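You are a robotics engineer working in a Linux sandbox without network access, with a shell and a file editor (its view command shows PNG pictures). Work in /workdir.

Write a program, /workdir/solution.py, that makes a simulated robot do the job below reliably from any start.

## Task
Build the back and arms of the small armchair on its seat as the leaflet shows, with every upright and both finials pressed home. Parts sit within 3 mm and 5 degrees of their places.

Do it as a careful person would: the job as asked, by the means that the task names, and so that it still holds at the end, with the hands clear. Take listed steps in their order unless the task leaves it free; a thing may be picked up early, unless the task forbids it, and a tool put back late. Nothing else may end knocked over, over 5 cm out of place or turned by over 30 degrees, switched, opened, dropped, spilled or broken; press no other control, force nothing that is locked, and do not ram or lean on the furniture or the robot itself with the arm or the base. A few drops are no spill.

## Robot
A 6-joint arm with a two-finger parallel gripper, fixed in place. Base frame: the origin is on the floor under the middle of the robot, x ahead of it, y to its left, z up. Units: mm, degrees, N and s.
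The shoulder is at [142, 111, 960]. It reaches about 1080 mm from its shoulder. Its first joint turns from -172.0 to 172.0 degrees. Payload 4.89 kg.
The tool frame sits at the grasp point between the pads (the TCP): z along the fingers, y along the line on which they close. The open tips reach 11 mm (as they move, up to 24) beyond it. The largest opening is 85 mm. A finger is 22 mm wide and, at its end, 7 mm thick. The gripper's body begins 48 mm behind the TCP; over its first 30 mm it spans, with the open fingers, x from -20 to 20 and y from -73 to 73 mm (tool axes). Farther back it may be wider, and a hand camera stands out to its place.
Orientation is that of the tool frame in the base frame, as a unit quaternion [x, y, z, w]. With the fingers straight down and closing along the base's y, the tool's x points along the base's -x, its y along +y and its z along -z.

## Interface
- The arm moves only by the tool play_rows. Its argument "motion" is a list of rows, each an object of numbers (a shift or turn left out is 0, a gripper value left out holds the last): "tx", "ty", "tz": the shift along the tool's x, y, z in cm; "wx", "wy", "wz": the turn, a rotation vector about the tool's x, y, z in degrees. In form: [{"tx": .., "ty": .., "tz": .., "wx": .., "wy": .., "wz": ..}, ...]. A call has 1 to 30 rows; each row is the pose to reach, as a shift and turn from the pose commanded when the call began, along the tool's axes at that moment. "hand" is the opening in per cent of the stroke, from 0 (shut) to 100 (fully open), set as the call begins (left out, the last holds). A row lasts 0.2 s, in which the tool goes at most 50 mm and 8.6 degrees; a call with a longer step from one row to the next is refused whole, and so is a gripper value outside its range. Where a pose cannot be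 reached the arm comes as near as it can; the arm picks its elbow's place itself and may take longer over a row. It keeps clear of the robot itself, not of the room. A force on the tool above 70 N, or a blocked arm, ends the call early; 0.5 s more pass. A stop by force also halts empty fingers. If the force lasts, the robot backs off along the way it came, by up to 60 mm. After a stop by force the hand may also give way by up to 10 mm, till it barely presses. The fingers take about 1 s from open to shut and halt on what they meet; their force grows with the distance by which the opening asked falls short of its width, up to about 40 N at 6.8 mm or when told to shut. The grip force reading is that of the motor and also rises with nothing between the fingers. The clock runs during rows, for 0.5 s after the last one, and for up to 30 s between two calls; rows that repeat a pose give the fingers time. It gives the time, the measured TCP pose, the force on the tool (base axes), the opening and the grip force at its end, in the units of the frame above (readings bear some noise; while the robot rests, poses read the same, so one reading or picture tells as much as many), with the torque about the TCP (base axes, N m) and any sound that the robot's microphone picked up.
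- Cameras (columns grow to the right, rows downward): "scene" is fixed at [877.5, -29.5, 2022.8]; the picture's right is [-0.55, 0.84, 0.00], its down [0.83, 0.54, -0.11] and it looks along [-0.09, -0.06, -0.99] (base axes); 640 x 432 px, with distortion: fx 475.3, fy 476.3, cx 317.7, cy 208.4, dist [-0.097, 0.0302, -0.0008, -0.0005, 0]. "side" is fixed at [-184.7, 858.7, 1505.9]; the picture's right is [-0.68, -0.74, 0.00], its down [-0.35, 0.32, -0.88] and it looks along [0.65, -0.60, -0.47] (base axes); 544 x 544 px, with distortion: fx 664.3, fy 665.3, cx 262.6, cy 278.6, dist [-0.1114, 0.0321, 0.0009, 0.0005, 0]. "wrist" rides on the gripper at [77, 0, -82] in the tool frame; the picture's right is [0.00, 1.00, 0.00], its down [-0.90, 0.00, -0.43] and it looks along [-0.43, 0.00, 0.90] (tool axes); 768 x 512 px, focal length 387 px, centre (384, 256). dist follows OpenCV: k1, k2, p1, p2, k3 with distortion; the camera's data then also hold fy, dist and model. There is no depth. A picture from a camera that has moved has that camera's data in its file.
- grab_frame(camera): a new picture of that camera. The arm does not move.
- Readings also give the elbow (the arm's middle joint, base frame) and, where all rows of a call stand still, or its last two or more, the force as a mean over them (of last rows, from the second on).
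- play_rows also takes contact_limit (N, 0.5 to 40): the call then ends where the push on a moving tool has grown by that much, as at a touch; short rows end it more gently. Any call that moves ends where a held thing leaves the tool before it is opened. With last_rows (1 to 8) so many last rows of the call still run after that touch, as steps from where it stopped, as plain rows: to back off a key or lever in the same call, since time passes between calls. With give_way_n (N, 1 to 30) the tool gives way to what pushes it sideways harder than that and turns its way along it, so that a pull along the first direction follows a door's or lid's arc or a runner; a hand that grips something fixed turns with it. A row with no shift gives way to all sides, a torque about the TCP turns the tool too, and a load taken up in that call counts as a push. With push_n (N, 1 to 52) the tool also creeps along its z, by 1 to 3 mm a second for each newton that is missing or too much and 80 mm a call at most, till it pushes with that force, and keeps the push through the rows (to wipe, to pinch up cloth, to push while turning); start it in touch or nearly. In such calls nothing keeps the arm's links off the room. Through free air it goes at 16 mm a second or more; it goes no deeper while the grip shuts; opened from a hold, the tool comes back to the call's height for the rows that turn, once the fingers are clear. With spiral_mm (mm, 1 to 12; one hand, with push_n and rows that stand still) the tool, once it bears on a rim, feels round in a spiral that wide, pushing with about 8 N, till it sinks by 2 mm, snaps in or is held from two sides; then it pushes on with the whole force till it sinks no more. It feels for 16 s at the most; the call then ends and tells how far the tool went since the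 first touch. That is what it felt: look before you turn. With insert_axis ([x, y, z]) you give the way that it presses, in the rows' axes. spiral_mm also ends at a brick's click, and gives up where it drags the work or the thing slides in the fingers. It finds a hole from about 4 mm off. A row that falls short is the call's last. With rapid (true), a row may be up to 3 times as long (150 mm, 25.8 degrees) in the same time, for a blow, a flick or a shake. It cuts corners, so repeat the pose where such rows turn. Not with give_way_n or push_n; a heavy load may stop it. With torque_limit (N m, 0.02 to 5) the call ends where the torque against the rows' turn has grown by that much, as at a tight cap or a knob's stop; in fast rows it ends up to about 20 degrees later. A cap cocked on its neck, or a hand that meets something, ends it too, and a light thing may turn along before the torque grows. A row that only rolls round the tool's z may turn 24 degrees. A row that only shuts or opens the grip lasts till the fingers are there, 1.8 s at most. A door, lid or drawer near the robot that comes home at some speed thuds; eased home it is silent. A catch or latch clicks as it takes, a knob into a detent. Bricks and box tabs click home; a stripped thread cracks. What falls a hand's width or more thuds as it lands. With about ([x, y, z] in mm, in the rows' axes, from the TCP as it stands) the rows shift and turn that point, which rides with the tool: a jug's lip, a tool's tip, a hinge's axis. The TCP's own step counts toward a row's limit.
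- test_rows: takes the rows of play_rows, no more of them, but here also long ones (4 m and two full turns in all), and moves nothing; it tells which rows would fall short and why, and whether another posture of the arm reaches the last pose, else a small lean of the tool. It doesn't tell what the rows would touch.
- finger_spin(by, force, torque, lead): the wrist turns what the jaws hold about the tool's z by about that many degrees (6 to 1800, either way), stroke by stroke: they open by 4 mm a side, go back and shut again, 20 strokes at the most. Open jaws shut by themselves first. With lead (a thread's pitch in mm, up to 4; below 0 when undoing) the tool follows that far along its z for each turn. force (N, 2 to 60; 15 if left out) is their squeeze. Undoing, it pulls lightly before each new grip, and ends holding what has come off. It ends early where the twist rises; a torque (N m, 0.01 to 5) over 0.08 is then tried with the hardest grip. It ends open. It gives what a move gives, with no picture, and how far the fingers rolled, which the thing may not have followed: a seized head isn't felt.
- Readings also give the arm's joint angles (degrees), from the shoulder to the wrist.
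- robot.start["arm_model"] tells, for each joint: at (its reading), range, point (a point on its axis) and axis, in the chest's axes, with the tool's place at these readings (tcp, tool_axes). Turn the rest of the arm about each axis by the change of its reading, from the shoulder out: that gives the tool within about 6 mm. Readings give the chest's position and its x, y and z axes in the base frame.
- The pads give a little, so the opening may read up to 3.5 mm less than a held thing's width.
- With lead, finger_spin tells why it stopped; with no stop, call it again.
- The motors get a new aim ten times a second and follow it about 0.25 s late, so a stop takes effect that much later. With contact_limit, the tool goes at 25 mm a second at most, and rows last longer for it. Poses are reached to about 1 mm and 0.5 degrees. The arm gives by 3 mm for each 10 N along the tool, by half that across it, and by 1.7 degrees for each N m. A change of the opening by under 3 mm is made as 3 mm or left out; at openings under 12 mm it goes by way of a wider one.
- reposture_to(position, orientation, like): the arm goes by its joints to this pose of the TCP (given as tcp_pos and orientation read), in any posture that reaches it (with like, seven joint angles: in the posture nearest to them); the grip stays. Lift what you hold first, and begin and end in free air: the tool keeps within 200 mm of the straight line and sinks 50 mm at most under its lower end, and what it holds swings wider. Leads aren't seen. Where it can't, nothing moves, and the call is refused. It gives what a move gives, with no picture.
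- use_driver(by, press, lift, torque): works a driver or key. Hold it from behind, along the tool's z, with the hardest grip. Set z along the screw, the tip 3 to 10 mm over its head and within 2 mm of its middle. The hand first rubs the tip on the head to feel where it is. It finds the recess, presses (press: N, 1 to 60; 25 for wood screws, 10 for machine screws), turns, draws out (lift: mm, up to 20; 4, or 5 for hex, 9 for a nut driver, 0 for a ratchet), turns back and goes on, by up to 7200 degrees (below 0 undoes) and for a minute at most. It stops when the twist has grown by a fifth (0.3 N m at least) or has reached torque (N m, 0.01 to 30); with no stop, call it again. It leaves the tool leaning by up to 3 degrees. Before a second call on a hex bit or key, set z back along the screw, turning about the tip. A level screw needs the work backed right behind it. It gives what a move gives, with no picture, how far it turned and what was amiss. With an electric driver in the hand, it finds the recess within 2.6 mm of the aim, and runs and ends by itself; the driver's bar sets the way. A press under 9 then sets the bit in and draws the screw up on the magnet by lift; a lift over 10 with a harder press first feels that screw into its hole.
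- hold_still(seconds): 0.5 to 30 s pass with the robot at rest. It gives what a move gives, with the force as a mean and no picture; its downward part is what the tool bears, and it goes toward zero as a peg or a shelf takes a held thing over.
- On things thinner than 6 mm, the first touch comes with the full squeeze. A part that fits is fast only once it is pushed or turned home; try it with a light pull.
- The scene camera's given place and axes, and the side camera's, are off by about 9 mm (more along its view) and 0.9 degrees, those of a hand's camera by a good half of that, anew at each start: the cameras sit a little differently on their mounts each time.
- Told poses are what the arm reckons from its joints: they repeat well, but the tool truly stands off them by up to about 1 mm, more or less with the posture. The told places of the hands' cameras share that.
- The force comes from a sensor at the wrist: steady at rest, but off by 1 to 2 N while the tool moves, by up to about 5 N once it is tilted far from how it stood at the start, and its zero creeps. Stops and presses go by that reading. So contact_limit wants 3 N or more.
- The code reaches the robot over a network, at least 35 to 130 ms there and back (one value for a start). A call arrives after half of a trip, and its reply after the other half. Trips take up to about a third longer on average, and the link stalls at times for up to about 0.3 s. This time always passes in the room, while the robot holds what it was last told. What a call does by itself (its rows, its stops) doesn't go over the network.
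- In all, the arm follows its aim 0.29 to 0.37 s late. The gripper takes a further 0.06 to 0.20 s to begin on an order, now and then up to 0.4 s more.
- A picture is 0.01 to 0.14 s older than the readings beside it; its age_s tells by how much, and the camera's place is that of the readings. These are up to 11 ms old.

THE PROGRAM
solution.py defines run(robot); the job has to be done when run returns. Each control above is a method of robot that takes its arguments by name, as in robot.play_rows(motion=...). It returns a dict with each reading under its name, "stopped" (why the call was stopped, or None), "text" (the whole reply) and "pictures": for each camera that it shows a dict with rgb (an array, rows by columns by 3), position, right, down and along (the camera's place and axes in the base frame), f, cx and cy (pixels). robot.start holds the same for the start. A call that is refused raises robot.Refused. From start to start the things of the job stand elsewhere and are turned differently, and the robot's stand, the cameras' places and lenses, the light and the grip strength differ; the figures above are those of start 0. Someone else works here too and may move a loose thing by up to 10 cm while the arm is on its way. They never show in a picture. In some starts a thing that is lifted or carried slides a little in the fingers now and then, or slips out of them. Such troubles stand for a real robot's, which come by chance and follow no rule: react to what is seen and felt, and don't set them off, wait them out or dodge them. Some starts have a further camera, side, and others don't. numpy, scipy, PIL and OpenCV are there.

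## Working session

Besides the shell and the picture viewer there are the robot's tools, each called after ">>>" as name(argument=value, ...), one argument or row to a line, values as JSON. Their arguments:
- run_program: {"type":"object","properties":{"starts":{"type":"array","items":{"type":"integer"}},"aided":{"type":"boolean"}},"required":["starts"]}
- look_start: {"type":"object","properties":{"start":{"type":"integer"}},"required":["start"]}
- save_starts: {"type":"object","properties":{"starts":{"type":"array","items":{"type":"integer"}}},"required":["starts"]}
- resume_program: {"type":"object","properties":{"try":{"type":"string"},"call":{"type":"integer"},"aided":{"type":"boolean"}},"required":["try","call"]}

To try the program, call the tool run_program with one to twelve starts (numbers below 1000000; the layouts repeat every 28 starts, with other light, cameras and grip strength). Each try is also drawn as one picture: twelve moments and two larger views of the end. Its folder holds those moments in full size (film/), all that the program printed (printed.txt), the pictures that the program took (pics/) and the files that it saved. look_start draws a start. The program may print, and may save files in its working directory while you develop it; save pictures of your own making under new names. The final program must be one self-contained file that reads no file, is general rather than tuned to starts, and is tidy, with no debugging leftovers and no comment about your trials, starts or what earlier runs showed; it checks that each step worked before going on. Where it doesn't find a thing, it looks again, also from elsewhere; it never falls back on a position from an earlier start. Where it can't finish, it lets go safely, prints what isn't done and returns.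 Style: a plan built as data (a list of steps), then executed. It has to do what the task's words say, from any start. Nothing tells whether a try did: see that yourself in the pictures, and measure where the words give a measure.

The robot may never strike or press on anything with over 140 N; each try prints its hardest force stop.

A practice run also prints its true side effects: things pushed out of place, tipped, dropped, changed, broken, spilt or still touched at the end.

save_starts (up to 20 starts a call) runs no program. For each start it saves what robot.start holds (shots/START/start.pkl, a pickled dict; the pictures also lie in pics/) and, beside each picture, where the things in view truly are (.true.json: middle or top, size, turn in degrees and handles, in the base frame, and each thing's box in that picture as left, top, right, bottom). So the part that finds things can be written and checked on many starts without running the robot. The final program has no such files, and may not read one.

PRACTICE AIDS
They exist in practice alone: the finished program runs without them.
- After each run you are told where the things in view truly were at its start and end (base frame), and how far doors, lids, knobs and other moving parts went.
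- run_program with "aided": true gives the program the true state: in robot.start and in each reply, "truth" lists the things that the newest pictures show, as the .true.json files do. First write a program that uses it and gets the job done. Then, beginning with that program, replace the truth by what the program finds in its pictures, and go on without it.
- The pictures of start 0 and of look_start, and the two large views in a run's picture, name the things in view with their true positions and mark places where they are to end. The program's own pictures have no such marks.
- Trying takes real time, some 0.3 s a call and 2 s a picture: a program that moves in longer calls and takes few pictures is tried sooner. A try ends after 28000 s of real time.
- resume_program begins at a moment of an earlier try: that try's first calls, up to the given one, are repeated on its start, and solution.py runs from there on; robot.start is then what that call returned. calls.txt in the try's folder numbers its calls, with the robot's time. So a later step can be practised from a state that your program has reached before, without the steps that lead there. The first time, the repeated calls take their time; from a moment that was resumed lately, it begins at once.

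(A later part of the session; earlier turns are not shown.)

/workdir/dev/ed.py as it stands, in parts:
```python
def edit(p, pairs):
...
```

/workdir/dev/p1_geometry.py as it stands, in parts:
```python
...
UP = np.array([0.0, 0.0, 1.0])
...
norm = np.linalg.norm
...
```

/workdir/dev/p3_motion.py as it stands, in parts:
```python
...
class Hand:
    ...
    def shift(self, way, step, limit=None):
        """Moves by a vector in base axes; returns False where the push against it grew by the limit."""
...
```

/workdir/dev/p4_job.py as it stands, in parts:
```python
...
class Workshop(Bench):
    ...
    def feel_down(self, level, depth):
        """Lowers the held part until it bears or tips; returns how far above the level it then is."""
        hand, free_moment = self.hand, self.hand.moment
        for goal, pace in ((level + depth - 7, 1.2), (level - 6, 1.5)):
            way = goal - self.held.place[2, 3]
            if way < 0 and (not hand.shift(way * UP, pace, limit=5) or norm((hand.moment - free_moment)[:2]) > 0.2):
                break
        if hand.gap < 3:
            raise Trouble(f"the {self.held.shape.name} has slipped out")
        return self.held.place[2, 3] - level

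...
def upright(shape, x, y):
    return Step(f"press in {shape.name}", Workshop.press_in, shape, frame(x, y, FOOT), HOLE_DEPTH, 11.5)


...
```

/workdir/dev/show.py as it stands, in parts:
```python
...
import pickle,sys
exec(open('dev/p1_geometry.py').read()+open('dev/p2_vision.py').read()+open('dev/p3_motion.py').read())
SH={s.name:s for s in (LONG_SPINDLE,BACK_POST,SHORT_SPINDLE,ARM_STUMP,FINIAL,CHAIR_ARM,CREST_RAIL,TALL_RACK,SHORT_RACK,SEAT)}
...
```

```bash
cd /workdir/dev; cat p2_vision.py
```

```text
# ---------------------------------------------------------------- seeing

TABLE_AREA = (480, -900, 1220, 760)
TABLE_TINT = (-0.16, -0.07)
FINGER_ROW = 288


class View:
    """A picture with its camera; rows from `last_row` on are hidden by the fingers."""

    def __init__(self, picture, last_row=None):
        self.told = np.eye(4)
        axes = np.array([picture["right"], picture["down"], picture["along"]], float).T
        self.told[:3, :3] = Rotation.from_matrix(axes).as_matrix()
        self.told[:3, 3] = picture["position"]
        self.pose = self.told
        self.focus = np.array([picture["f"], picture.get("fy", picture["f"])])
        self.centre = np.array([picture["cx"], picture["cy"]])
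        self.distortion = picture.get("dist", np.zeros(5))
        self.rgb = np.asarray(picture["rgb"], np.float32)
        self.size = np.array([self.rgb.shape[1], last_row or self.rgb.shape[0]])

    @property
    def eye(self):
        return self.pose[:3, 3]

    def project(self, points):
        local = (np.asarray(points) - self.eye) @ self.pose[:3, :3]
        x, y = np.moveaxis(local[..., :2] / np.maximum(local[..., 2:], 1), -1, 0)
        k1, k2, p1, p2, k3 = self.distortion
        r2 = np.minimum(x * x + y * y, 2)
        gain = 1 + r2 * (k1 + r2 * (k2 + r2 * k3))
        bent = np.stack([x * gain + 2 * p1 * x * y + p2 * (r2 + 2 * x * x),
                         y * gain + 2 * p2 * x * y + p1 * (r2 + 2 * y * y)], axis=-1)
        return bent * self.focus + self.centre

    def on_level(self, pixel, z):
        sight = self.pose[:3, :3] @ np.r_[(pixel - self.centre) / self.focus, 1]
        return self.eye + sight * (z - self.eye[2]) / sight[2]

    def shows(self, pixels, border=2):
        return np.all((pixels > border) & (pixels < self.size - border), axis=-1)

    @staticmethod
    def sample(image, pixels):
        return map_coordinates(image, [pixels[..., 1], pixels[..., 0]], order=1, mode="nearest")

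    def tints(self):
        """Red over green and red over blue, counted from the table's own colour."""
        red, green, blue = np.moveaxis(cv2.GaussianBlur(self.rgb, (0, 0), 0.6) + 6, -1, 0)
        tints = np.stack([(red - green) / (red + green), (red - blue) / (red + blue)], axis=-1)
        table = tints[tints[..., 0] < -0.09]
        return np.moveaxis(tints - (np.median(table, axis=0) if len(table) > 5000 else TABLE_TINT), -1, 0)

    def woodness(self):
        """1 on wood, -1 on anything else."""
        over_green, over_blue = self.tints()
        return np.clip(np.minimum((over_green - 0.14) / 0.04, (over_blue - 0.15) / 0.05), -1, 1)

    def greenness(self):
        """1 on the bare table, 0 on anything else."""
        over_green, over_blue = self.tints()
        return 1.0 * ((over_green < 0.055) & (np.abs(over_blue) < 0.1))

    def brightness(self):
        return cv2.GaussianBlur(self.rgb[..., 1:].mean(axis=2), (0, 0), 0.5)


class Chart:
    """A grid over a level plane."""

    def __init__(self, area, cell, z=0.0):
        self.corner, self.cell, self.z = np.array(area[:2], float), cell, z
        x, y = np.meshgrid(np.arange(area[0], area[2], cell), np.arange(area[1], area[3], cell))
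        self.points = np.stack([x, y, np.full(x.shape, float(z))], axis=-1)
        self.shape = x.shape

    @classmethod
    def around(cls, point, span, cell, z=0.0):
        half = cell * np.ceil(span / cell)
        return cls((*(point[:2] - half), *(point[:2] + half + cell / 2)), cell, z)

    def shift(self, pose):
        self.points, self.corner = moved(pose, self.points), self.corner + pose[:2, 3]

    def cells(self, points):
        """The rows and columns under the points."""
        cells = np.round((points[:, 1::-1] - self.corner[::-1]) / self.cell).astype(int)
        return tuple(np.clip(cells, 0, np.array(self.shape) - 1).T)

    def lay_out(self, view, image):
        """The image as it falls on the plane, and 0 where the view doesn't reach."""
        pixels = view.project(self.points)
        return (view.sample(image, pixels) * view.shows(pixels, 0)).astype(np.float32)

    def paint(self, image, points, value):
        hull = cv2.convexHull(np.round((points[:, :2] - self.corner) / self.cell * 16).astype(np.int32))
        cv2.fillConvexPoly(image, hull, float(value), shift=4)

    def shadow(self, pieces, pose, eye):
        """The cells that the pieces hide from the eye."""
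        mask = np.zeros(self.shape, np.float32)
        for piece in pieces:
            sight = moved(pose, piece) - eye
            self.paint(mask, eye + sight * np.clip((self.z - eye[2]) / np.minimum(sight[:, 2:], -1), 0, 8), 1)
        return mask

    def grown(self, image, margin):
        size = 2 * int(round(margin / self.cell)) + 1
        return cv2.dilate(image, cv2.getStructuringElement(cv2.MORPH_ELLIPSE, (size, size)))

    def best_match(self, image, stencils, allowed=1):
        """The (score, x, y, yaw) at which one of the stencils, keyed by yaw, fits best."""
        best = (-np.inf, 0, 0, 0)
        for yaw, stencil in stencils:
            scores = cv2.filter2D(image, -1, stencil, borderType=cv2.BORDER_CONSTANT) * allowed
            cell = np.unravel_index(np.argmax(scores), scores.shape)
            best = max(best, (float(scores[cell]), *self.points[cell][:2], float(yaw)))
        return best


def match_shape(chart, wood, pieces, yaws, eye, anchor=None, within=np.inf):
    """Finds pieces on a chart of woodness, as they would look at the anchor or right under the eye.

    Returns the share of them that fits, and their pose.
    """
    anchor = eye if anchor is None else anchor
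    base = frame(*anchor[:2], chart.z)
    reach = max(norm(piece[:, :2], axis=1).max() for piece in pieces)
    height = max(piece[:, 2].max() for piece in pieces)
    slant = (norm(anchor[:2] - eye[:2]) + reach) * height / max(eye[2] - chart.z - height, 100)
    patch = Chart.around(anchor, reach + slant + 25, chart.cell, chart.z)

    def inside(yaw):
        return patch.shadow(pieces, base @ frame(yaw=yaw), eye)

    def stencil(yaw):
        mask = inside(yaw)
        return mask - 0.5 * (patch.grown(mask, 16) - patch.grown(mask, 4))

    allowed = norm(chart.points[..., :2] - anchor[:2], axis=-1) < within
    score, x, y, yaw = chart.best_match(wood, ((yaw, stencil(yaw)) for yaw in yaws), allowed)
    return score / np.abs(stencil(yaw)).sum(), frame(x, y, chart.z, yaw)


def match_holes(view, near, z):
    """The seat's pose to a few mm, by the pattern of its dark holes."""
    chart = Chart.around(near, 330, 2.0, z + SEAT.height)
    light = chart.lay_out(view, view.brightness())
    ground = cv2.medianBlur(np.clip(light, 0, 255).astype(np.uint8), 15).astype(np.float32)
    on_wood = cv2.medianBlur((chart.lay_out(view, view.woodness()) > 0).astype(np.uint8), 15)
    dark = cv2.GaussianBlur(np.clip(1 - light / (ground + 1), 0, 0.6) * on_wood, (0, 0), 1.2)
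    patch = Chart.around(np.zeros(2), 215, chart.cell)

    def stencil(yaw):
        mask = np.zeros(patch.shape, np.float32)
        for x, y, _ in moved(frame(yaw=yaw), SEAT_HOLES):
            patch.paint(mask, arc(x, y, 2), 1)
        return mask / mask.sum()

    score, x, y, yaw = chart.best_match(dark, ((yaw, stencil(yaw)) for yaw in range(-180, 180, 2)))
    return frame(x, y, z, yaw) if score > 0.25 else None


def hole_centre(view, light, guess, radius, reach):
    """The pixel at the middle of a seat hole's mouth, or None where it doesn't show clearly near the guess."""
    patch = Chart.around(guess, reach + radius, 0.5, guess[2])
    if not view.shows(view.project(guess), 6):
        return None
    values = view.sample(light, view.project(patch.points))
    ground = np.percentile(values, 65)
    if values.min() > 0.6 * ground:
        return None
    blurred = cv2.GaussianBlur(np.minimum(values, 0.8 * ground), (0, 0), 5)
    blurred[norm(patch.points - guess, axis=-1) > reach] = ground
    centre = patch.points[np.unravel_index(blurred.argmin(), blurred.shape)].copy()
    spokes = at_height(arc(0, 0, 1, count=48), 0)
    radii = np.arange(radius + 4, radius - 3, -0.1)
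    for _ in range(4):
        pixels = view.project(centre + spokes[:, None] * radii[:, None])
        values = view.sample(light, pixels)
        fall = -gaussian_filter1d(values, 2.5, axis=1, order=1)
        past_rim = np.cumsum(values < 0.66 * np.median(values[:, :8], axis=1).clip(0.8 * ground)[:, None], axis=1) > 0
        steepest = np.argmax(past_rim[:, :-1] & (np.diff(fall, axis=1) <= 0), axis=1)
        rim = (centre + spokes * radii[steepest, None])[(steepest > 3) & view.shows(pixels[:, 20], 0), :2]
        if len(rim) < 28:
            return None
        circle = least_squares(lambda c: np.r_[norm(rim - c[:2], axis=1) - c[2], c[2] - radius], [*centre[:2], radius],
                               loss="soft_l1", f_scale=0.15)
        centre[:2] = circle.x[:2]
    clear = np.median(np.abs(circle.fun)) < 0.3 and abs(circle.x[2] - radius) < 0.7
    return view.project(centre) if clear else None


def calibrate(views, seat):
    """Fits the wrist camera's true mounting and the seat's pose to the holes in all views."""
    holes = at_height(SEAT_HOLES[:, :2], SEAT.height - CHAMFER)
    sightings = []
    for view in views:
        light = view.brightness()
        for hole, radius in zip(holes, SEAT_HOLES[:, 2]):
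            pixel = hole_centre(view, light, moved(seat, hole), radius, 9)
            if pixel is not None:
                sightings.append((view, hole, pixel))
    if len(sightings) < 4 * len(views):
        raise Trouble("the seat's holes don't show clearly")

    def misfit(x):
        pose = seat @ frame(*x[6:])
        for view in views:
            view.pose = view.told @ nudge(x[:6])
        errors = [view.project(moved(pose, hole)) - pixel for view, hole, pixel in sightings]
        return np.r_[np.ravel(errors), x[:3] / 10, x[3:6], (pose[2, 3] - TABLE_HEIGHT) / 2]

    fit = least_squares(misfit, np.zeros(10), loss="soft_l1", f_scale=0.5)
    return nudge(fit.x[:6]), seat @ frame(*fit.x[6:]), np.median(np.abs(misfit(fit.x)))


def find_edges(view, pixels, normals, span, on_green):
    """How far along each normal the clearest edge lies, and whether there is one."""
    steps = np.arange(-span - 2, span + 2.01, 0.25)
    lines = pixels[:, None] + normals[:, None] * steps[:, None]
    colours = np.stack([view.sample(view.rgb[..., c], lines) for c in range(3)], axis=-1)
    slopes = 4 * gaussian_filter1d(colours, 3, axis=1, order=1)
    strength = slopes[..., 1] - slopes[..., 0] if on_green else norm(slopes, axis=-1) / 2
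    peaks = (strength >= np.roll(strength, 1, axis=1)) & (strength > np.roll(strength, -1, axis=1))
    peaks &= np.abs(steps) <= span
    best = np.argmax(peaks * np.sqrt(np.maximum(strength, 0)) * np.exp(-0.5 * (steps / span) ** 2), axis=1)
    rows = np.arange(len(best))
    before, peak, after = (strength[rows, np.clip(best + k, 0, len(steps) - 1)] for k in (-1, 0, 1))
    offsets = steps[best] + 0.125 * (after - before) / np.maximum(2 * peak - before - after, 1e-6)
    return offsets, peaks[rows, best] & (peak > 1.5)


def fit_contour(view, shape, pose, spread, span, on_green=False, about=np.eye(4), above=-np.inf):
    """Refines a pose by the shape's contour; returns it and the share of the contour that fits.

    spread: the expected error of each shift and turn of the frame `about`; span: the search in pixels;
    above: the height in the shape's frame below which it is hidden.
    """
    x = np.zeros(7)  # the last unknown is how far blur pushes all edges outward

    def posed(x):
        return pose @ about @ nudge(x[:6] * spread) @ inverse(about)

    for search in (span, span, max(span / 2, 2), max(span / 4, 2), 2):
        eye = moved(inverse(posed(x)), view.eye)
        points, outward = shape.silhouette(eye)
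        pixels, along, away = (view.project(moved(posed(x), points + 0.1 * step))
                               for step in (0, unit(np.cross(outward, points - eye)), outward))
        normals = unit(along - pixels)[:, ::-1] * [1, -1]
        normals *= np.sign(np.sum(normals * (away - pixels), axis=1))[:, None]
        offsets, clear = find_edges(view, pixels, normals, search, on_green)
        shown = view.shows(pixels, 4) & (points[:, 2] > above)
        points, normals, edges = (a[shown & clear] for a in (points, normals, pixels + normals * offsets[:, None]))

        def misfit(x):
            return np.sum((view.project(moved(posed(x), points)) - edges) * normals, axis=1) + 0.5 * x[6]

        for _ in range(5):
            errors = misfit(x)
            slopes = np.stack([(misfit(x + 1e-3 * axis) - errors) / 1e-3 for axis in np.eye(7)], axis=1)
            weighted = slopes.T / (1 + (errors / (search / 4)) ** 2) / search
            x = x - np.linalg.solve(weighted @ slopes + np.eye(7), weighted @ errors + x)
    return posed(x), np.sum(np.abs(misfit(x)) < 1.2) / max(shown.sum(), 20)


def table_top(view):
    """A chart of the table's area, and the cells of it that the table covers."""
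    chart = Chart(TABLE_AREA, 4.0, TABLE_HEIGHT)
    green = (chart.lay_out(view, view.greenness()) > 0.5).astype(np.uint8)
    _, labels, stats, _ = cv2.connectedComponentsWithStats(cv2.morphologyEx(green, cv2.MORPH_OPEN, np.ones((7, 7))))
    areas = stats[:, cv2.CC_STAT_AREA]
    if len(areas) < 2:
        raise Trouble("the table isn't to be seen")
    top = np.zeros(chart.shape, np.float32)
    chart.paint(top, chart.points[(labels > 0) & (areas[labels] > areas[1:].max() / 5)], 1)
    return chart, top


class Survey:
    """Where a picture shows wood on the table."""

    def __init__(self, view, chart, top):
        self.view, self.chart = view, chart
        wood = chart.lay_out(view, view.woodness())
        self.wood = np.where(chart.grown(top, 30) > 0, wood, -1)
        self.paper = top * np.where((chart.lay_out(view, view.greenness()) > 0.5) | (wood > 0), -1, 1).astype(np.float32)

    def discount(self, thing):
        """Leaves a known thing out of later searches."""
        known = self.chart.grown(self.chart.shadow(thing.pieces(), thing.place, self.view.eye), 6) > 0
        self.wood[known] = np.minimum(self.wood[known], 0)

    def find(self, thing):
        """The pose of the best match and the share of it that fits."""
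        image = self.paper if thing.shape is LEAFLET else self.wood
        own, laden = ([moved(thing.rest, piece) for piece in pieces] for pieces in (thing.shape.pieces, thing.pieces()))
        _, pose = match_shape(self.chart, image, own, range(0, 360, 6), self.view.eye)
        yaws = coordinates(pose)[3] + np.add.outer([0, 180], np.arange(-12, 13, 2)).ravel()
        share, pose = match_shape(self.chart, image, laden, yaws, self.view.eye, pose[:3, 3], 200)
        return pose @ thing.rest, share
```

```bash
cd /workdir/dev; cat tail.py steps.py build.sh resume.sh log.sh
```

```text
# ================================================================ development only
import pickle as _pk, time as _tm, traceback as _tb, inspect as _ins
np.set_printoptions(suppress=True, linewidth=220, precision=1)
_LOG, _S = [], {"truth": None, "n": 0, "calls": 0, "pics": 0, "time": 0}


def _say(*a):
    print(f"[{_S['calls']}]", *a)


def _callers():
    import sys
    f, out = sys._getframe(2), []
    while f and len(out) < 9:
        if not f.f_code.co_name.startswith("<"):
            out.append(f.f_code.co_name)
        f = f.f_back
    return out


class _Spy:
    def __init__(self, robot):
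        self.r, self.start = robot, robot.start
        self.Refused = robot.Refused

    def __getattr__(self, name):
        def call(**k):
            out = getattr(self.r, name)(**k)
            _S["calls"] += 1
            _S["time"] = out.get("time", _S["time"])
            if out.get("truth") is not None:
                _S["truth"] = out["truth"]
            if name == "play_rows":
                opts = {a: round(b, 1) if isinstance(b, float) else b for a, b in k.items() if a not in ("motion", "insert_axis")}
                who = _callers()
                held = _S["shop"].hand.load if "shop" in _S else []
                slid, _S["gap"] = held and abs(out["finger_gap"] - _S.get("gap", 0)) > 0.45, out["finger_gap"]
                if slid or set(who) & {"shift", "set_gap"} or out["stopped"] or out.get("heard") or "reach" in out["text"]:
                    _say("  ", "<".join(who[1:4]), opts or "", np.array(out["tcp_pos"]), "F", np.array(out.get("mean force", out["contact_force"])), "M%.2f" % norm(out["moment"][:2]), "gap", out["finger_gap"], out["finger_force"],
                         (out["stopped"] or "").replace("the force on the tool changed by as much as was asked; the commanded pose now lies on the row's line, as far along as the tool got", "touch"), out.get("heard", ""), out["text"][:250] if "reach" in out["text"] or "spiral" in who else "")
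            return out
        return call


def _things():
    t = _S["truth"]
    return t["things"] if isinstance(t, dict) else t or []


def _true(name, near):
    t = [x for x in _things() if name in x["name"]]
    if not t:
        return ""
    x = min(t, key=lambda x: norm(np.array(x["centre"]) - near))
    return f"true-fit {np.array(x['centre']) - near} yaw {x.get('yaw')} tilt {x.get('tilt')}"


_fit = fit_contour
_pending = []


def _mid(shape):
    return np.r_[(shape.points.max(0) + shape.points.min(0))[:2] / 2, shape.height / 2]


def _record(who, view, shape, pose, out, share):
    _say(f"fit#{len(_LOG)}", who, shape.name, "moved", difference(pose, out), f"share {share:.2f} yaw {coordinates(out)[3]:.1f}", _true(shape.name, moved(out, _mid(shape))))
    _LOG.append(dict(who=who, shape=shape.name, pose=pose, out=out, share=share, told=view.told, cam=view.pose, f=view.focus, c=view.centre, size=view.size, truth=_S["truth"],
                     tool=_S["shop"].hand.place, jpg=cv2.imencode(".jpg", view.rgb.astype(np.uint8)[..., ::-1], [1, 95])[1]))


def fit_contour(view, shape, pose, *a, **k):
    out, share = _fit(view, shape, pose, *a, **k)
    who = _callers()[0]
    if who in ("locate", "see_in_hand"):
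        _pending.append((view, shape, out, share))
    else:
        _record(who, view, shape, pose, out, share)
    return out, share


def _wrap(cls, name, thing_of):
    inner = getattr(cls, name)

    def outer(self, *a, **k):
        thing = thing_of(self, *a)
        before = thing.place
        _pending.clear()
        try:
            return inner(self, *a, **k)
        finally:
            own = [p for p in _pending if p[1] is thing.shape]
            if own:
                own = [p for p in own if p[0] is own[-1][0]]
                view, shape, out, share = min(own, key=lambda p: (round(norm(p[2] - thing.place), 1) > 0, -p[3]))
                _record(name + " " + " ".join(f"{p[3]:.2f}" for p in own[:2]), view, shape, before, out, share)
    setattr(cls, name, outer)


_wrap(Bench, "locate", lambda s, t, *a: t)
_wrap(Workshop, "see_in_hand", lambda s, *a: s.held)
_joint = Workshop.see_joint


def _joint2(self, *a):
    out = _joint(self, *a)
    _say("joint", out[:2])
    return out


Workshop.see_joint = _joint2
_feel = Workshop.feel_down


def _feel2(self, *a):
    out = _feel(self, *a)
    _say(f"left {out:.1f}")
    return out


Workshop.feel_down = _feel2
_cal = calibrate


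def calibrate(views, seat):
    m, s, e = _cal(views, seat)
    _say("calibrated", difference(np.eye(4), m).round(2).tolist(), coordinates(s).round(2).tolist(), round(e, 2))
    return m, s, e


_find = Survey.find


def _find2(self, thing, *a, **k):
    pose, share = _find(self, thing, *a, **k)
    _say("find", thing.shape.name, coordinates(pose), f"{share:.2f}", _true(thing.shape.name, moved(pose, _mid(thing.shape))))
    return pose, share


Survey.find = _find2
_init = Workshop.__init__


def _init2(self, robot):
    _init(self, robot)
    _S["shop"] = self


Workshop.__init__ = _init2
_tinit = Trouble.__init__


def _tinit2(self, *a):
    _tinit(self, *a)
    _say("TROUBLE", *a, "in", "<".join(_callers()[:4]))


Trouble.__init__ = _tinit2
_run = run
_SHAPES = {s.name: s for s in (LONG_SPINDLE, BACK_POST, SHORT_SPINDLE, ARM_STUMP, FINIAL, CHAIR_ARM, CREST_RAIL, TALL_RACK, SHORT_RACK, SEAT, LEAFLET)}
_STATES = {}


def _dump(t):
    return (t.shape.name, t.pose.tolist(), [_dump(x) for x in t.load])


def _undump(d, carrier=None):
    t = Thing(_SHAPES[d[0]], np.eye(4))
    t.put(np.array(d[1]), carrier)
    for x in d[2]:
        _undump(x, t)
    return t


def _state(s):
    chart, top = s.table_top
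    return dict(call=_S["calls"], mount=s.mount.tolist(), table=float(s.table), err=s.scene_error.tolist(), chair=_dump(s.chair), racks=[_dump(r) for r in s.racks],
                leaflet=_dump(s.leaflet), loose=[_dump(b) for b in s.loose], hull=cv2.convexHull(chart.points[top > 0][:, :2].astype(np.float32))[:, 0].tolist())


def _restore(s, d):
    _S["calls"] = d["call"]
    s.mount, s.table, s.scene_error = np.array(d["mount"]), d["table"], np.array(d["err"])
    s.chair, s.leaflet = _undump(d["chair"]), _undump(d["leaflet"])
    s.racks, s.loose = [_undump(x) for x in d["racks"]], [_undump(x) for x in d["loose"]]
    chart = Chart(TABLE_AREA, 4.0, TABLE_HEIGHT)
    s.table_top = chart, np.zeros(chart.shape, np.float32)
    chart.paint(s.table_top[1], np.array(d["hull"]), 1)


_carry = Workshop.carry_out
_FROM, _UNTIL, _STATE = 0, 99, None


def _carry2(self, step):
    k = PLAN.index(step)
    if k < _FROM or k > _UNTIL:
        return
    if k == _FROM and _STATE:
        _restore(self, _STATE)
    if k:
        _STATES[k] = _state(self)
    _say(f"=== step {k} {step.name} t={_S['time']:.0f}")
    return _carry(self, step)


Workshop.carry_out = _carry2


def run(robot):
    t = _tm.time()
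    try:
        _run(_Spy(robot))
    except Exception:
        print(_tb.format_exc())
    _pk.dump(_LOG, open("log.pkl", "wb"))
    _pk.dump(_STATES, open("states.pkl", "wb"))
    print(" " * 2100 + ".")
    print("calls", _S["calls"], "real", round(_tm.time() - t), "cpu", round(_tm.process_time()))
"""steps.py GLOB : one line per step"""
import sys,glob,re
for d in sorted(glob.glob(f'runs/{sys.argv[1]}'),key=lambda d:(d[:8],int(d.split('start')[1]))):
    out=[]; snap=0
    for l in open(d+'/printed.txt'):
        if m:=re.search(r'=== step (\d+)',l): out.append(f'|{m[1]}:')
        elif m:=re.search(r'\] left (\S+)',l): out.append(f'{float(m[1]):.0f}')
        elif 'TROUBLE' in l: out.append('<'+l.split()[0]+' '+l.split('TROUBLE the')[-1].split(' in ')[0].strip()[:50]+'>')
        elif 'shift<touch_off' in l: out.append('TO')
        elif 'set_gap<tamp' in l: out.append('T')
        elif 'shift<put_down' in l: out.append('PUT')
        elif 'set_gap<drag' in l: out.append('DRAG')
        elif re.search(r'\]\s+glide.* gap',l): out.append('!'+l.split()[0]+'gap'+l.split('gap ')[1].split()[0])
        elif l.startswith(('Stopped','Traceback','The arm')): out.append(l[:60])
        if re.search(r'gap .* snap',l): out.append('*')
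    s=' '.join(out).replace(': ',':').replace(' *','*').replace(' |','|')
    print(d[5:],re.sub(r'\|(\d+):[3-5]\*(?=\||$)','.',s))
#!/bin/bash
cd /workdir
python - "$@" <<'P'
import sys
parts=[open(f'dev/{n}.py').read().strip('\n') for n in ('p1_geometry','p2_vision','p3_motion','p4_job')]
text='\n\n\n'.join(parts)+'\n'
for extra in sys.argv[1:]:
    text+=open(f'dev/{extra}.py').read()
open('solution.py','w').write(text)
compile(text,'solution.py','exec')
P
#!/bin/bash
# resume.sh RUN STEP [UNTIL] [extras]
cd /workdir
python - $1 $2 ${3:-99} <<'Q'
import sys,glob,pickle
f=glob.glob(f'runs/{sys.argv[1]}/states.pkl')[0]; k=int(sys.argv[2]); d=pickle.load(open(f,'rb'))[k]
open('dev/res.py','w').write(f'\n_FROM, _UNTIL, _STATE = {k}, {sys.argv[3]}, {d!r}\n'); print(f, 'call', d['call'])
Q
shift; shift; shift
dev/build.sh tail res "$@"
#!/bin/bash
# log.sh RUN FROMCALL TOCALL
awk -v a=$2 -v b=$3 'match($0,/^\[[0-9]+\]/){n=substr($0,2,RLENGTH-2)+0; if(n>=a&&n<=b) print}' /workdir/runs/$1/printed.txt | sed -E "s/contact_limit/lim/; s/stopped in row/row/; s/see_in_hand [0-9. ]*/inhand /; s/  +/ /g; s/\[ /[/g; s/ \]/]/g; s/<(press_in|thread|carry_out)//; s/[{}']//g" | cut -c1-${4:-170}
```

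```bash
cd /workdir; cat dev/ed.py; python - <<'P'
import sys; sys.path.insert(0,'dev')
from ed import edit
edit('dev/p4_job.py',[
('''        """Lowers the held part until it bears or tips; returns how far above the level it then is."""
        hand, free_moment = self.hand, self.hand.moment
''','''        """Lowers the held part until it bears; returns how far above the level it then is."""
        hand = self.hand
'''),
('''            if way < 0 and (not hand.shift(way * UP, pace, limit=5) or norm((hand.moment - free_moment)[:2]) > 0.2):
''','''            if way < 0 and not hand.shift(way * UP, pace, limit=5):
'''),
('HOLE_DEPTH, 11.5)','HOLE_DEPTH, 12.7)'),
])
edit('dev/p3_motion.py',[
('''    @property
    def moment(self):
        return np.array(self.reading["moment"])

''',''),
])
edit('dev/tail.py',[('if who in ("locate", "see_in_hand"):','if who in ("locate", "see_in_hand", "fit"):')])
P
dev/build.sh tail; python -c "import solution"
```

```text
def edit(p, pairs):
    s=open(p).read()
    for a,b in pairs:
        if isinstance(a,tuple):
            i=s.index(a[0]); j=s.index(a[1],i) if a[1] else len(s); s=s[:i]+b+s[j:]
        else:
            assert s.count(a)==1,(p,a,s.count(a)); s=s.replace(a,b)
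    open(p,'w').write(s)
```

>>> run_program(
  starts=[0,4,6,7,8,16,12,13,14,17,18,19],
  aided=true,
)

```text
start 0: the program ran to its end; ended at 1546 s after 617 calls; force stops 0; side effects: none; picture: runs/017_start0/film.png
truly, at the start (base frame, mm): chair arm middle [840.0, -426.0, 749.0], turned -90.0 degrees; chair arm middle [857.0, -582.0, 749.0], turned -28.0 degrees; curved crest rail middle [788.0, 427.0, 761.0], turned 154.0 degrees; back post middle [856.0, 288.0, 883.0], turned -83.0 degrees; back post middle [863.0, 232.0, 883.0], turned -83.0 degrees; long spindle middle [801.0, 281.0, 863.0], turned -83.0 degrees; long spindle middle [807.0, 225.0, 863.0], turned -83.0 degrees; long spindle middle [745.0, 275.0, 863.0], turned -83.0 degrees; long spindle middle [751.0, 219.0, 863.0], turned -83.0 degrees; long spindle middle [693.0, 240.0, 863.0], turned -83.0 degrees; arm stump middle [846.0, -279.0, 814.0], turned -96.0 degrees; arm stump middle [840.0, -335.0, 814.0], turned -96.0 degrees; short spindle middle [790.0, -274.0, 814.0], turned -96.0 degrees; short spindle middle [784.0, -330.0, 814.0], turned -96.0 degrees; ball finial middle [734.0, -268.0, 791.0], turned -96.0 degrees; ball finial middle [729.0, -324.0, 791.0], turned -96.0 degrees
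truly, at the end (base frame, mm): chair arm middle [878.0, -3.0, 890.0], turned -19.0 degrees; chair arm middle [646.0, 69.0, 894.0], turned -17.0 degrees; curved crest rail middle [1118.0, -31.0, 761.0], turned -86.0 degrees; back post middle [672.0, 154.0, 902.0], turned -68.0 degrees; back post middle [907.0, 81.0, 896.0], turned -35.0 degrees; long spindle middle [721.0, 157.0, 875.0], turned -35.0 degrees; long spindle middle [866.0, 111.0, 875.0], turned 23.0 degrees; long spindle middle [759.0, 153.0, 875.0], turned -38.0 degrees; long spindle middle [832.0, 130.0, 875.0], turned 35.0 degrees; long spindle middle [796.0, 144.0, 875.0], turned -35.0 degrees; arm stump middle [853.0, -76.0, 826.0], turned -18.0 degrees; arm stump middle [624.0, -4.0, 827.0], turned 8.0 degrees; short spindle middle [879.0, 3.0, 826.0], turned -14.0 degrees; short spindle middle [649.0, 76.0, 827.0], turned 5.0 degrees; ball finial middle [734.0, -268.0, 791.0], turned -96.0 degrees; ball finial middle [729.0, -324.0, 791.0], turned -96.0 degrees
174.    -0.     0. ] 0.96 
[615] fit#67 thread crest rail moved [-0.8 -0.7  0.   0.   0.  -0.1] share 0.13 yaw -0.2 true-fit [ 212.9   21.4 -222.8] yaw -86.0 tilt 180
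[615] TROUBLE the crest rail doesn't show in its place in thread<carry_out<_carry2<run
Stopped, as the crest rail doesn't show in its place. Not done: put on crest rail, press on finial, press on finial.
                                                                                                                                                                                                                                                                                                                                                                                                                                                                                                                                                                                                                                                                                                                                                                                                                                                                                                                                                                                                                                                                                                                                                                                                                                                                                                                                                                                                                                                                                                                                                                                                                                                                                                                                                                                                                                                                                                                                                                                                                                                                                                                                                                                    .
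calls 617 real 1357 cpu 66

start 4: the program ran to its end; ended at 1413 s after 570 calls; force stops 0; side effects: none; picture: runs/017_start4/film.png
truly, at the start (base frame, mm): chair arm middle [819.0, -433.0, 749.0], turned -90.0 degrees; chair arm middle [791.0, -559.0, 749.0], turned -126.0 degrees; curved crest rail middle [986.0, 67.0, 761.0], turned 93.0 degrees; back post middle [841.0, 229.0, 883.0], turned -92.0 degrees; back post middle [839.0, 173.0, 883.0], turned -92.0 degrees; long spindle middle [785.0, 230.0, 863.0], turned -92.0 degrees; long spindle middle [783.0, 174.0, 863.0], turned -92.0 degrees; long spindle middle [729.0, 232.0, 863.0], turned -92.0 degrees; long spindle middle [727.0, 176.0, 863.0], turned -92.0 degrees; long spindle middle [672.0, 206.0, 863.0], turned -92.0 degrees; arm stump middle [924.0, -286.0, 814.0], turned -92.0 degrees; arm stump middle [923.0, -342.0, 814.0], turned -92.0 degrees; short spindle middle [868.0, -285.0, 814.0], turned -92.0 degrees; short spindle middle [867.0, -341.0, 814.0], turned -92.0 degrees; ball finial middle [812.0, -283.0, 791.0], turned -92.0 degrees; ball finial middle [811.0, -339.0, 791.0], turned -92.0 degrees
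truly, at the end (base frame, mm): chair arm middle [758.0, -170.0, 876.0], turned -90.0 degrees; chair arm middle [758.0, 70.0, 876.0], turned -90.0 degrees; curved crest rail middle [855.0, -50.0, 983.0], turned -90.0 degrees; back post middle [848.0, 70.0, 882.0], turned -147.0 degrees; back post middle [848.0, -170.0, 882.0], turned -62.0 degrees; long spindle middle [863.0, 26.0, 861.0], turned -107.0 degrees; long spindle middle [863.0, -126.0, 861.0], turned -39.0 degrees; long spindle middle [871.0, -12.0, 861.0], turned -117.0 degrees; long spindle middle [871.0, -88.0, 861.0], turned -43.0 degrees; long spindle middle [873.0, -50.0, 861.0], turned -114.0 degrees; arm stump middle [682.0, -170.0, 812.0], turned -93.0 degrees; arm stump middle [682.0, 70.0, 812.0], turned -68.0 degrees; short spindle middle [765.0, -170.0, 812.0], turned -86.0 degrees; short spindle middle [765.0, 70.0, 812.0], turned -63.0 degrees; ball finial middle [848.0, -170.0, 1020.0], turned -68.0 degrees; ball finial middle [848.0, 70.0, 1020.0], turned -61.0 degrees
<relax<press  [ 840.    68.4 1031.6] F [1.9 1.3 7.4] M0.21 gap 26.5 26.4   
[565]    shift<relax<press  [ 840.    68.4 1031.7] F [1.5 1.1 4. ] M0.20 gap 26.5 26.3   
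[566]    shift<relax<press  [ 840.    68.4 1031.7] F [-1.  -0.1  2.1] M0.14 gap 26.5 25.7   
[567]    set_gap<let_go<press_in {'hand': 44.7} [ 840.7   67.5 1031.7] F [-1.1  0.3  1.4] M0.07 gap 37.5 0.1   
                                                                                                                                                                                                                                                                                                                                                                                                                                                                                                                                                                                                                                                                                                                                                                                                                                                                                                                                                                                                                                                                                                                                                                                                                                                                                                                                                                                                                                                                                                                                                                                                                                                                                                                                                                                                                                                                                                                                                                                                                                                                                                                                                                                    .
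calls 570 real 1265 cpu 53

start 6: the program ran to its end; ended at 1322 s after 548 calls; force stops 0; side effects: none; picture: runs/017_start6/film.png
truly, at the start (base frame, mm): chair arm middle [777.0, -490.0, 749.0], turned -96.0 degrees; chair arm middle [841.0, -641.0, 749.0], turned 42.0 degrees; curved crest rail middle [705.0, 303.0, 761.0], turned -6.0 degrees; back post middle [858.0, 185.0, 883.0], turned -86.0 degrees; back post middle [862.0, 129.0, 883.0], turned -86.0 degrees; long spindle middle [803.0, 181.0, 863.0], turned -86.0 degrees; long spindle middle [807.0, 125.0, 863.0], turned -86.0 degrees; long spindle middle [747.0, 177.0, 863.0], turned -86.0 degrees; long spindle middle [751.0, 121.0, 863.0], turned -86.0 degrees; long spindle middle [693.0, 145.0, 863.0], turned -86.0 degrees; arm stump middle [789.0, -330.0, 814.0], turned -84.0 degrees; arm stump middle [795.0, -385.0, 814.0], turned -84.0 degrees; short spindle middle [733.0, -336.0, 814.0], turned -84.0 degrees; short spindle middle [739.0, -391.0, 814.0], turned -84.0 degrees; ball finial middle [678.0, -342.0, 791.0], turned -84.0 degrees; ball finial middle [684.0, -397.0, 791.0], turned -84.0 degrees
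truly, at the end (base frame, mm): chair arm middle [710.0, 20.0, 876.0], turned -90.0 degrees; chair arm middle [710.0, -220.0, 876.0], turned -90.0 degrees; curved crest rail middle [806.0, -100.0, 983.0], turned -90.0 degrees; back post middle [798.0, 20.0, 882.0], turned -138.0 degrees; back post middle [798.0, -220.0, 882.0], turned -62.0 degrees; long spindle middle [814.0, -24.0, 861.0], turned -172.0 degrees; long spindle middle [814.0, -176.0, 861.0], turned -101.0 degrees; long spindle middle [822.0, -62.0, 861.0], turned -105.0 degrees; long spindle middle [822.0, -138.0, 861.0], turned -91.0 degrees; long spindle middle [825.0, -100.0, 861.0], turned -107.0 degrees; arm stump middle [633.0, -220.0, 812.0], turned -81.0 degrees; arm stump middle [632.0, 20.0, 812.0], turned -54.0 degrees; short spindle middle [716.0, -220.0, 812.0], turned -76.0 degrees; short spindle middle [715.0, 20.0, 812.0], turned -51.0 degrees; ball finial middle [798.0, -220.0, 1020.0], turned -82.0 degrees; ball finial middle [798.0, 20.0, 1020.0], turned -59.0 degrees
in  [ 790.9   19.8 1032. ] F [-3.5  1.6 16.3] M0.33 gap 26.4 31.6  snap 
[544]    shift<relax<press  [ 791.    19.8 1032.1] F [-2.   1.2  5.7] M0.31 gap 26.4 31.9   
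[545]    shift<relax<press  [ 791.    19.8 1032.1] F [-1.5  1.1  3. ] M0.31 gap 26.4 31.6   
[546]    set_gap<let_go<press_in {'hand': 44.7} [ 791.    19.8 1031.3] F [-1.9  1.1  0.8] M0.27 gap 37.6 0.1   
                                                                                                                                                                                                                                                                                                                                                                                                                                                                                                                                                                                                                                                                                                                                                                                                                                                                                                                                                                                                                                                                                                                                                                                                                                                                                                                                                                                                                                                                                                                                                                                                                                                                                                                                                                                                                                                                                                                                                                                                                                                                                                                                                                                    .
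calls 548 real 1105 cpu 41

start 7: the program ran to its end; ended at 1430 s after 565 calls; force stops 0; side effects: none; picture: runs/017_start7/film.png
truly, at the start (base frame, mm): chair arm middle [791.0, -418.0, 749.0], turned -90.0 degrees; chair arm middle [791.0, -499.0, 749.0], turned -86.0 degrees; curved crest rail middle [916.0, 348.0, 761.0], turned -176.0 degrees; back post middle [885.0, 219.0, 883.0], turned -92.0 degrees; back post middle [883.0, 163.0, 883.0], turned -92.0 degrees; long spindle middle [829.0, 222.0, 863.0], turned -92.0 degrees; long spindle middle [827.0, 166.0, 863.0], turned -92.0 degrees; long spindle middle [773.0, 224.0, 863.0], turned -92.0 degrees; long spindle middle [771.0, 168.0, 863.0], turned -92.0 degrees; long spindle middle [716.0, 198.0, 863.0], turned -92.0 degrees; arm stump middle [918.0, -288.0, 814.0], turned -95.0 degrees; arm stump middle [913.0, -344.0, 814.0], turned -95.0 degrees; short spindle middle [862.0, -283.0, 814.0], turned -95.0 degrees; short spindle middle [858.0, -339.0, 814.0], turned -95.0 degrees; ball finial middle [807.0, -279.0, 791.0], turned -95.0 degrees; ball finial middle [802.0, -335.0, 791.0], turned -95.0 degrees
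truly, at the end (base frame, mm): chair arm middle [809.0, -170.0, 876.0], turned -90.0 degrees; chair arm middle [811.0, 70.0, 876.0], turned -90.0 degrees; curved crest rail middle [906.0, -50.0, 983.0], turned -90.0 degrees; back post middle [900.0, 70.0, 882.0], turned -148.0 degrees; back post middle [898.0, -170.0, 882.0], turned -66.0 degrees; long spindle middle [915.0, 25.0, 861.0], turned -107.0 degrees; long spindle middle [914.0, -127.0, 861.0], turned -49.0 degrees; long spindle middle [923.0, -12.0, 861.0], turned -121.0 degrees; long spindle middle [922.0, -88.0, 861.0], turned -47.0 degrees; long spindle middle [925.0, -51.0, 861.0], turned -110.0 degrees; arm stump middle [732.0, -169.0, 812.0], turned -91.0 degrees; arm stump middle [734.0, 71.0, 812.0], turned -67.0 degrees; short spindle middle [815.0, -170.0, 812.0], turned -88.0 degrees; short spindle middle [817.0, 70.0, 812.0], turned -68.0 degrees; ball finial middle [898.0, -171.0, 1020.0], turned -81.0 degrees; ball finial middle [900.0, 69.0, 1020.0], turned -66.0 degrees
in  [ 893.2   69.  1032.9] F [-3.2 -3.7 16.6] M0.46 gap 26.5 44.1  snap 
[560]    shift<relax<press  [ 893.2   68.9 1032.9] F [-1.2 -1.2  5.8] M0.47 gap 26.5 43.9   
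[561]    shift<relax<press  [ 893.3   68.9 1032.9] F [-1.4 -1.4  2.4] M0.47 gap 26.5 43.6   
[562]    set_gap<let_go<press_in {'hand': 44.7} [ 893.3   68.7 1032. ] F [-1.4 -1.1 -0.5] M0.34 gap 38.4 0.1   
                                                                                                                                                                                                                                                                                                                                                                                                                                                                                                                                                                                                                                                                                                                                                                                                                                                                                                                                                                                                                                                                                                                                                                                                                                                                                                                                                                                                                                                                                                                                                                                                                                                                                                                                                                                                                                                                                                                                                                                                                                                                                                                                                                                    .
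calls 565 real 1257 cpu 54

start 8: the program ran to its end; ended at 1722 s after 680 calls; force stops 0; side effects: none; picture: runs/017_start8/film.png
truly, at the start (base frame, mm): chair arm middle [693.0, -483.0, 749.0], turned -76.0 degrees; chair arm middle [656.0, -581.0, 749.0], turned 89.0 degrees; curved crest rail middle [840.0, 297.0, 761.0], turned -10.0 degrees; back post middle [755.0, 194.0, 883.0], turned -84.0 degrees; back post middle [761.0, 138.0, 883.0], turned -84.0 degrees; long spindle middle [700.0, 188.0, 863.0], turned -84.0 degrees; long spindle middle [705.0, 132.0, 863.0], turned -84.0 degrees; long spindle middle [644.0, 182.0, 863.0], turned -84.0 degrees; long spindle middle [650.0, 126.0, 863.0], turned -84.0 degrees; long spindle middle [591.0, 148.0, 863.0], turned -84.0 degrees; arm stump middle [773.0, -325.0, 814.0], turned -89.0 degrees; arm stump middle [774.0, -381.0, 814.0], turned -89.0 degrees; short spindle middle [717.0, -327.0, 814.0], turned -89.0 degrees; short spindle middle [718.0, -383.0, 814.0], turned -89.0 degrees; ball finial middle [661.0, -328.0, 791.0], turned -89.0 degrees; ball finial middle [662.0, -384.0, 791.0], turned -89.0 degrees
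truly, at the end (base frame, mm): chair arm middle [710.0, -221.0, 876.0], turned -90.0 degrees; chair arm middle [710.0, 20.0, 876.0], turned -90.0 degrees; curved crest rail middle [806.0, -100.0, 983.0], turned -90.0 degrees; back post middle [798.0, 20.0, 882.0], turned -139.0 degrees; back post middle [798.0, -220.0, 882.0], turned -111.0 degrees; long spindle middle [814.0, -24.0, 861.0], turned -102.0 degrees; long spindle middle [814.0, -176.0, 861.0], turned -99.0 degrees; long spindle middle [822.0, -62.0, 861.0], turned -105.0 degrees; long spindle middle [822.0, -138.0, 861.0], turned -31.0 degrees; long spindle middle [825.0, -100.0, 861.0], turned -106.0 degrees; arm stump middle [632.0, -220.0, 812.0], turned -85.0 degrees; arm stump middle [632.0, 20.0, 812.0], turned -59.0 degrees; short spindle middle [715.0, 20.0, 812.0], turned -63.0 degrees; short spindle middle [716.0, -220.0, 812.0], turned -112.0 degrees; ball finial middle [798.0, 20.0, 1020.0], turned -83.0 degrees; ball finial middle [798.0, -220.0, 1020.0], turned -102.0 degrees
in  [ 791.1   20.  1033. ] F [-3.7 -1.5 15.9] M0.21 gap 26.8 43.3  snap 
[676]    shift<relax<press  [ 791.1   19.9 1033. ] F [ 0.5 -1.1  5.6] M0.20 gap 26.8 43.5   
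[677]    shift<relax<press  [ 791.2   19.9 1033. ] F [ 0.6 -1.2  0.5] M0.15 gap 26.8 43.7   
[678]    set_gap<let_go<press_in {'hand': 44.7} [ 791.2   19.9 1033. ] F [ 0.4 -1.1  0.1] M0.21 gap 38.1 0.0   
                                                                                                                                                                                                                                                                                                                                                                                                                                                                                                                                                                                                                                                                                                                                                                                                                                                                                                                                                                                                                                                                                                                                                                                                                                                                                                                                                                                                                                                                                                                                                                                                                                                                                                                                                                                                                                                                                                                                                                                                                                                                                                                                                                                    .
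calls 680 real 1310 cpu 62

start 16: the program ran to its end; ended at 1432 s after 574 calls; force stops 0; side effects: none; picture: runs/017_start16/film.png
truly, at the start (base frame, mm): chair arm middle [866.0, -533.0, 749.0], turned -88.0 degrees; chair arm middle [747.0, -677.0, 749.0], turned -39.0 degrees; curved crest rail middle [814.0, 292.0, 761.0], turned -176.0 degrees; back post middle [899.0, 128.0, 883.0], turned -94.0 degrees; back post middle [895.0, 72.0, 883.0], turned -94.0 degrees; long spindle middle [843.0, 133.0, 863.0], turned -94.0 degrees; long spindle middle [839.0, 77.0, 863.0], turned -94.0 degrees; long spindle middle [787.0, 137.0, 863.0], turned -94.0 degrees; long spindle middle [783.0, 81.0, 863.0], turned -94.0 degrees; long spindle middle [729.0, 113.0, 863.0], turned -94.0 degrees; arm stump middle [813.0, -352.0, 814.0], turned -70.0 degrees; arm stump middle [832.0, -405.0, 814.0], turned -70.0 degrees; short spindle middle [760.0, -372.0, 814.0], turned -70.0 degrees; short spindle middle [780.0, -424.0, 814.0], turned -70.0 degrees; ball finial middle [708.0, -391.0, 791.0], turned -70.0 degrees; ball finial middle [727.0, -444.0, 791.0], turned -70.0 degrees
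truly, at the end (base frame, mm): chair arm middle [810.0, -269.0, 876.0], turned -90.0 degrees; chair arm middle [809.0, -30.0, 876.0], turned -90.0 degrees; curved crest rail middle [906.0, -149.0, 983.0], turned -90.0 degrees; back post middle [898.0, -30.0, 882.0], turned -143.0 degrees; back post middle [898.0, -269.0, 882.0], turned -108.0 degrees; long spindle middle [914.0, -74.0, 861.0], turned -109.0 degrees; long spindle middle [914.0, -226.0, 861.0], turned -100.0 degrees; long spindle middle [921.0, -111.0, 861.0], turned -112.0 degrees; long spindle middle [922.0, -187.0, 861.0], turned -93.0 degrees; long spindle middle [924.0, -149.0, 861.0], turned -114.0 degrees; arm stump middle [732.0, -270.0, 813.0], turned -66.0 degrees; arm stump middle [732.0, -30.0, 812.0], turned -45.0 degrees; short spindle middle [815.0, -270.0, 812.0], turned -62.0 degrees; short spindle middle [815.0, -30.0, 812.0], turned -41.0 degrees; ball finial middle [898.0, -270.0, 1020.0], turned -58.0 degrees; ball finial middle [898.0, -30.0, 1020.0], turned -39.0 degrees
in  [ 889.6  -29.1 1032.9] F [-0.  -1.8 16.4] M0.41 gap 26.8 40.4  snap 
[569]    shift<relax<press  [ 890.   -29.2 1033. ] F [-1.1 -3.3  6.2] M0.34 gap 26.8 40.6   
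[570]    shift<relax<press  [ 890.   -29.3 1033. ] F [-1.9 -1.   2. ] M0.31 gap 26.8 40.9   
[571]    set_gap<let_go<press_in {'hand': 44.7} [ 890.   -29.3 1033. ] F [-2.2 -0.4  0.7] M0.29 gap 38.4 0.0   
                                                                                                                                                                                                                                                                                                                                                                                                                                                                                                                                                                                                                                                                                                                                                                                                                                                                                                                                                                                                                                                                                                                                                                                                                                                                                                                                                                                                                                                                                                                                                                                                                                                                                                                                                                                                                                                                                                                                                                                                                                                                                                                                                                                    .
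calls 574 real 1228 cpu 40

start 12: the program ran to its end; ended at 1259 s after 503 calls; force stops 0; side effects: none; picture: runs/017_start12/film.png
truly, at the start (base frame, mm): chair arm middle [786.0, -463.0, 749.0], turned -90.0 degrees; chair arm middle [789.0, -562.0, 749.0], turned -105.0 degrees; curved crest rail middle [921.0, 393.0, 761.0], turned 167.0 degrees; back post middle [811.0, 211.0, 883.0], turned -89.0 degrees; back post middle [812.0, 155.0, 883.0], turned -89.0 degrees; long spindle middle [755.0, 210.0, 863.0], turned -89.0 degrees; long spindle middle [756.0, 154.0, 863.0], turned -89.0 degrees; long spindle middle [699.0, 210.0, 863.0], turned -89.0 degrees; long spindle middle [700.0, 154.0, 863.0], turned -89.0 degrees; long spindle middle [644.0, 181.0, 863.0], turned -89.0 degrees; arm stump middle [823.0, -330.0, 814.0], turned -87.0 degrees; arm stump middle [827.0, -386.0, 814.0], turned -87.0 degrees; short spindle middle [767.0, -334.0, 814.0], turned -87.0 degrees; short spindle middle [771.0, -389.0, 814.0], turned -87.0 degrees; ball finial middle [711.0, -337.0, 791.0], turned -87.0 degrees; ball finial middle [715.0, -393.0, 791.0], turned -87.0 degrees
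truly, at the end (base frame, mm): chair arm middle [761.0, -220.0, 876.0], turned -90.0 degrees; chair arm middle [760.0, 20.0, 876.0], turned -90.0 degrees; curved crest rail middle [857.0, -100.0, 983.0], turned -90.0 degrees; back post middle [848.0, 20.0, 882.0], turned -148.0 degrees; back post middle [849.0, -220.0, 882.0], turned -62.0 degrees; long spindle middle [864.0, -24.0, 861.0], turned -108.0 degrees; long spindle middle [865.0, -176.0, 861.0], turned -100.0 degrees; long spindle middle [872.0, -62.0, 861.0], turned -111.0 degrees; long spindle middle [873.0, -138.0, 861.0], turned -43.0 degrees; long spindle middle [875.0, -100.0, 861.0], turned -114.0 degrees; arm stump middle [683.0, -221.0, 813.0], turned -83.0 degrees; arm stump middle [683.0, 19.0, 812.0], turned -57.0 degrees; short spindle middle [767.0, -220.0, 812.0], turned -79.0 degrees; short spindle middle [766.0, 20.0, 812.0], turned -56.0 degrees; ball finial middle [849.0, -220.0, 1020.0], turned -90.0 degrees; ball finial middle [848.0, 20.0, 1020.0], turned -52.0 degrees
ss_in  [ 840.8   19.  1033.3] F [-6.6  3.9 14.1] M0.41 gap 26.8 33.6  snap 
[498]    shift<relax<press  [ 840.9   18.9 1033.3] F [-2.   2.1  3.7] M0.55 gap 26.8 34.0   
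[499]    shift<relax<press  [ 840.9   18.9 1033.3] F [0.8 2.8 0.5] M0.52 gap 26.8 33.4   
[500]    set_gap<let_go<press_in {'hand': 44.7} [ 841.    18.7 1032. ] F [ 1.   3.  -1.4] M0.40 gap 37.6 0.1   
                                                                                                                                                                                                                                                                                                                                                                                                                                                                                                                                                                                                                                                                                                                                                                                                                                                                                                                                                                                                                                                                                                                                                                                                                                                                                                                                                                                                                                                                                                                                                                                                                                                                                                                                                                                                                                                                                                                                                                                                                                                                                                                                                                                    .
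calls 503 real 1073 cpu 38

start 13: the program ran to its end; ended at 1224 s after 497 calls; force stops 0; side effects: none; picture: runs/017_start13/film.png
truly, at the start (base frame, mm): chair arm middle [828.0, -344.0, 749.0], turned -92.0 degrees; chair arm middle [861.0, -470.0, 749.0], turned -70.0 degrees; curved crest rail middle [756.0, 474.0, 761.0], turned -172.0 degrees; back post middle [893.0, 356.0, 883.0], turned -87.0 degrees; back post middle [895.0, 300.0, 883.0], turned -87.0 degrees; long spindle middle [837.0, 354.0, 863.0], turned -87.0 degrees; long spindle middle [839.0, 298.0, 863.0], turned -87.0 degrees; long spindle middle [781.0, 351.0, 863.0], turned -87.0 degrees; long spindle middle [783.0, 295.0, 863.0], turned -87.0 degrees; long spindle middle [726.0, 320.0, 863.0], turned -87.0 degrees; arm stump middle [885.0, -201.0, 814.0], turned -83.0 degrees; arm stump middle [892.0, -256.0, 814.0], turned -83.0 degrees; short spindle middle [829.0, -208.0, 814.0], turned -83.0 degrees; short spindle middle [836.0, -263.0, 814.0], turned -83.0 degrees; ball finial middle [774.0, -215.0, 791.0], turned -83.0 degrees; ball finial middle [781.0, -270.0, 791.0], turned -83.0 degrees
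truly, at the end (base frame, mm): chair arm middle [760.0, -70.0, 876.0], turned -90.0 degrees; chair arm middle [759.0, 170.0, 876.0], turned -90.0 degrees; curved crest rail middle [856.0, 50.0, 983.0], turned -90.0 degrees; back post middle [848.0, 170.0, 882.0], turned -147.0 degrees; back post middle [848.0, -70.0, 882.0], turned -67.0 degrees; long spindle middle [864.0, 126.0, 861.0], turned -168.0 degrees; long spindle middle [864.0, -26.0, 861.0], turned -51.0 degrees; long spindle middle [872.0, 88.0, 861.0], turned -120.0 degrees; long spindle middle [872.0, 12.0, 861.0], turned -39.0 degrees; long spindle middle [874.0, 50.0, 861.0], turned -109.0 degrees; arm stump middle [682.0, -70.0, 813.0], turned -75.0 degrees; arm stump middle [682.0, 170.0, 812.0], turned -51.0 degrees; short spindle middle [765.0, -70.0, 812.0], turned -74.0 degrees; short spindle middle [765.0, 170.0, 812.0], turned -51.0 degrees; ball finial middle [848.0, -70.0, 1020.0], turned -73.0 degrees; ball finial middle [848.0, 170.0, 1020.0], turned -50.0 degrees
in  [ 839.5  168.2 1033.4] F [ 0.7 -2.5 15.6] M0.20 gap 26.8 42.0  snap 
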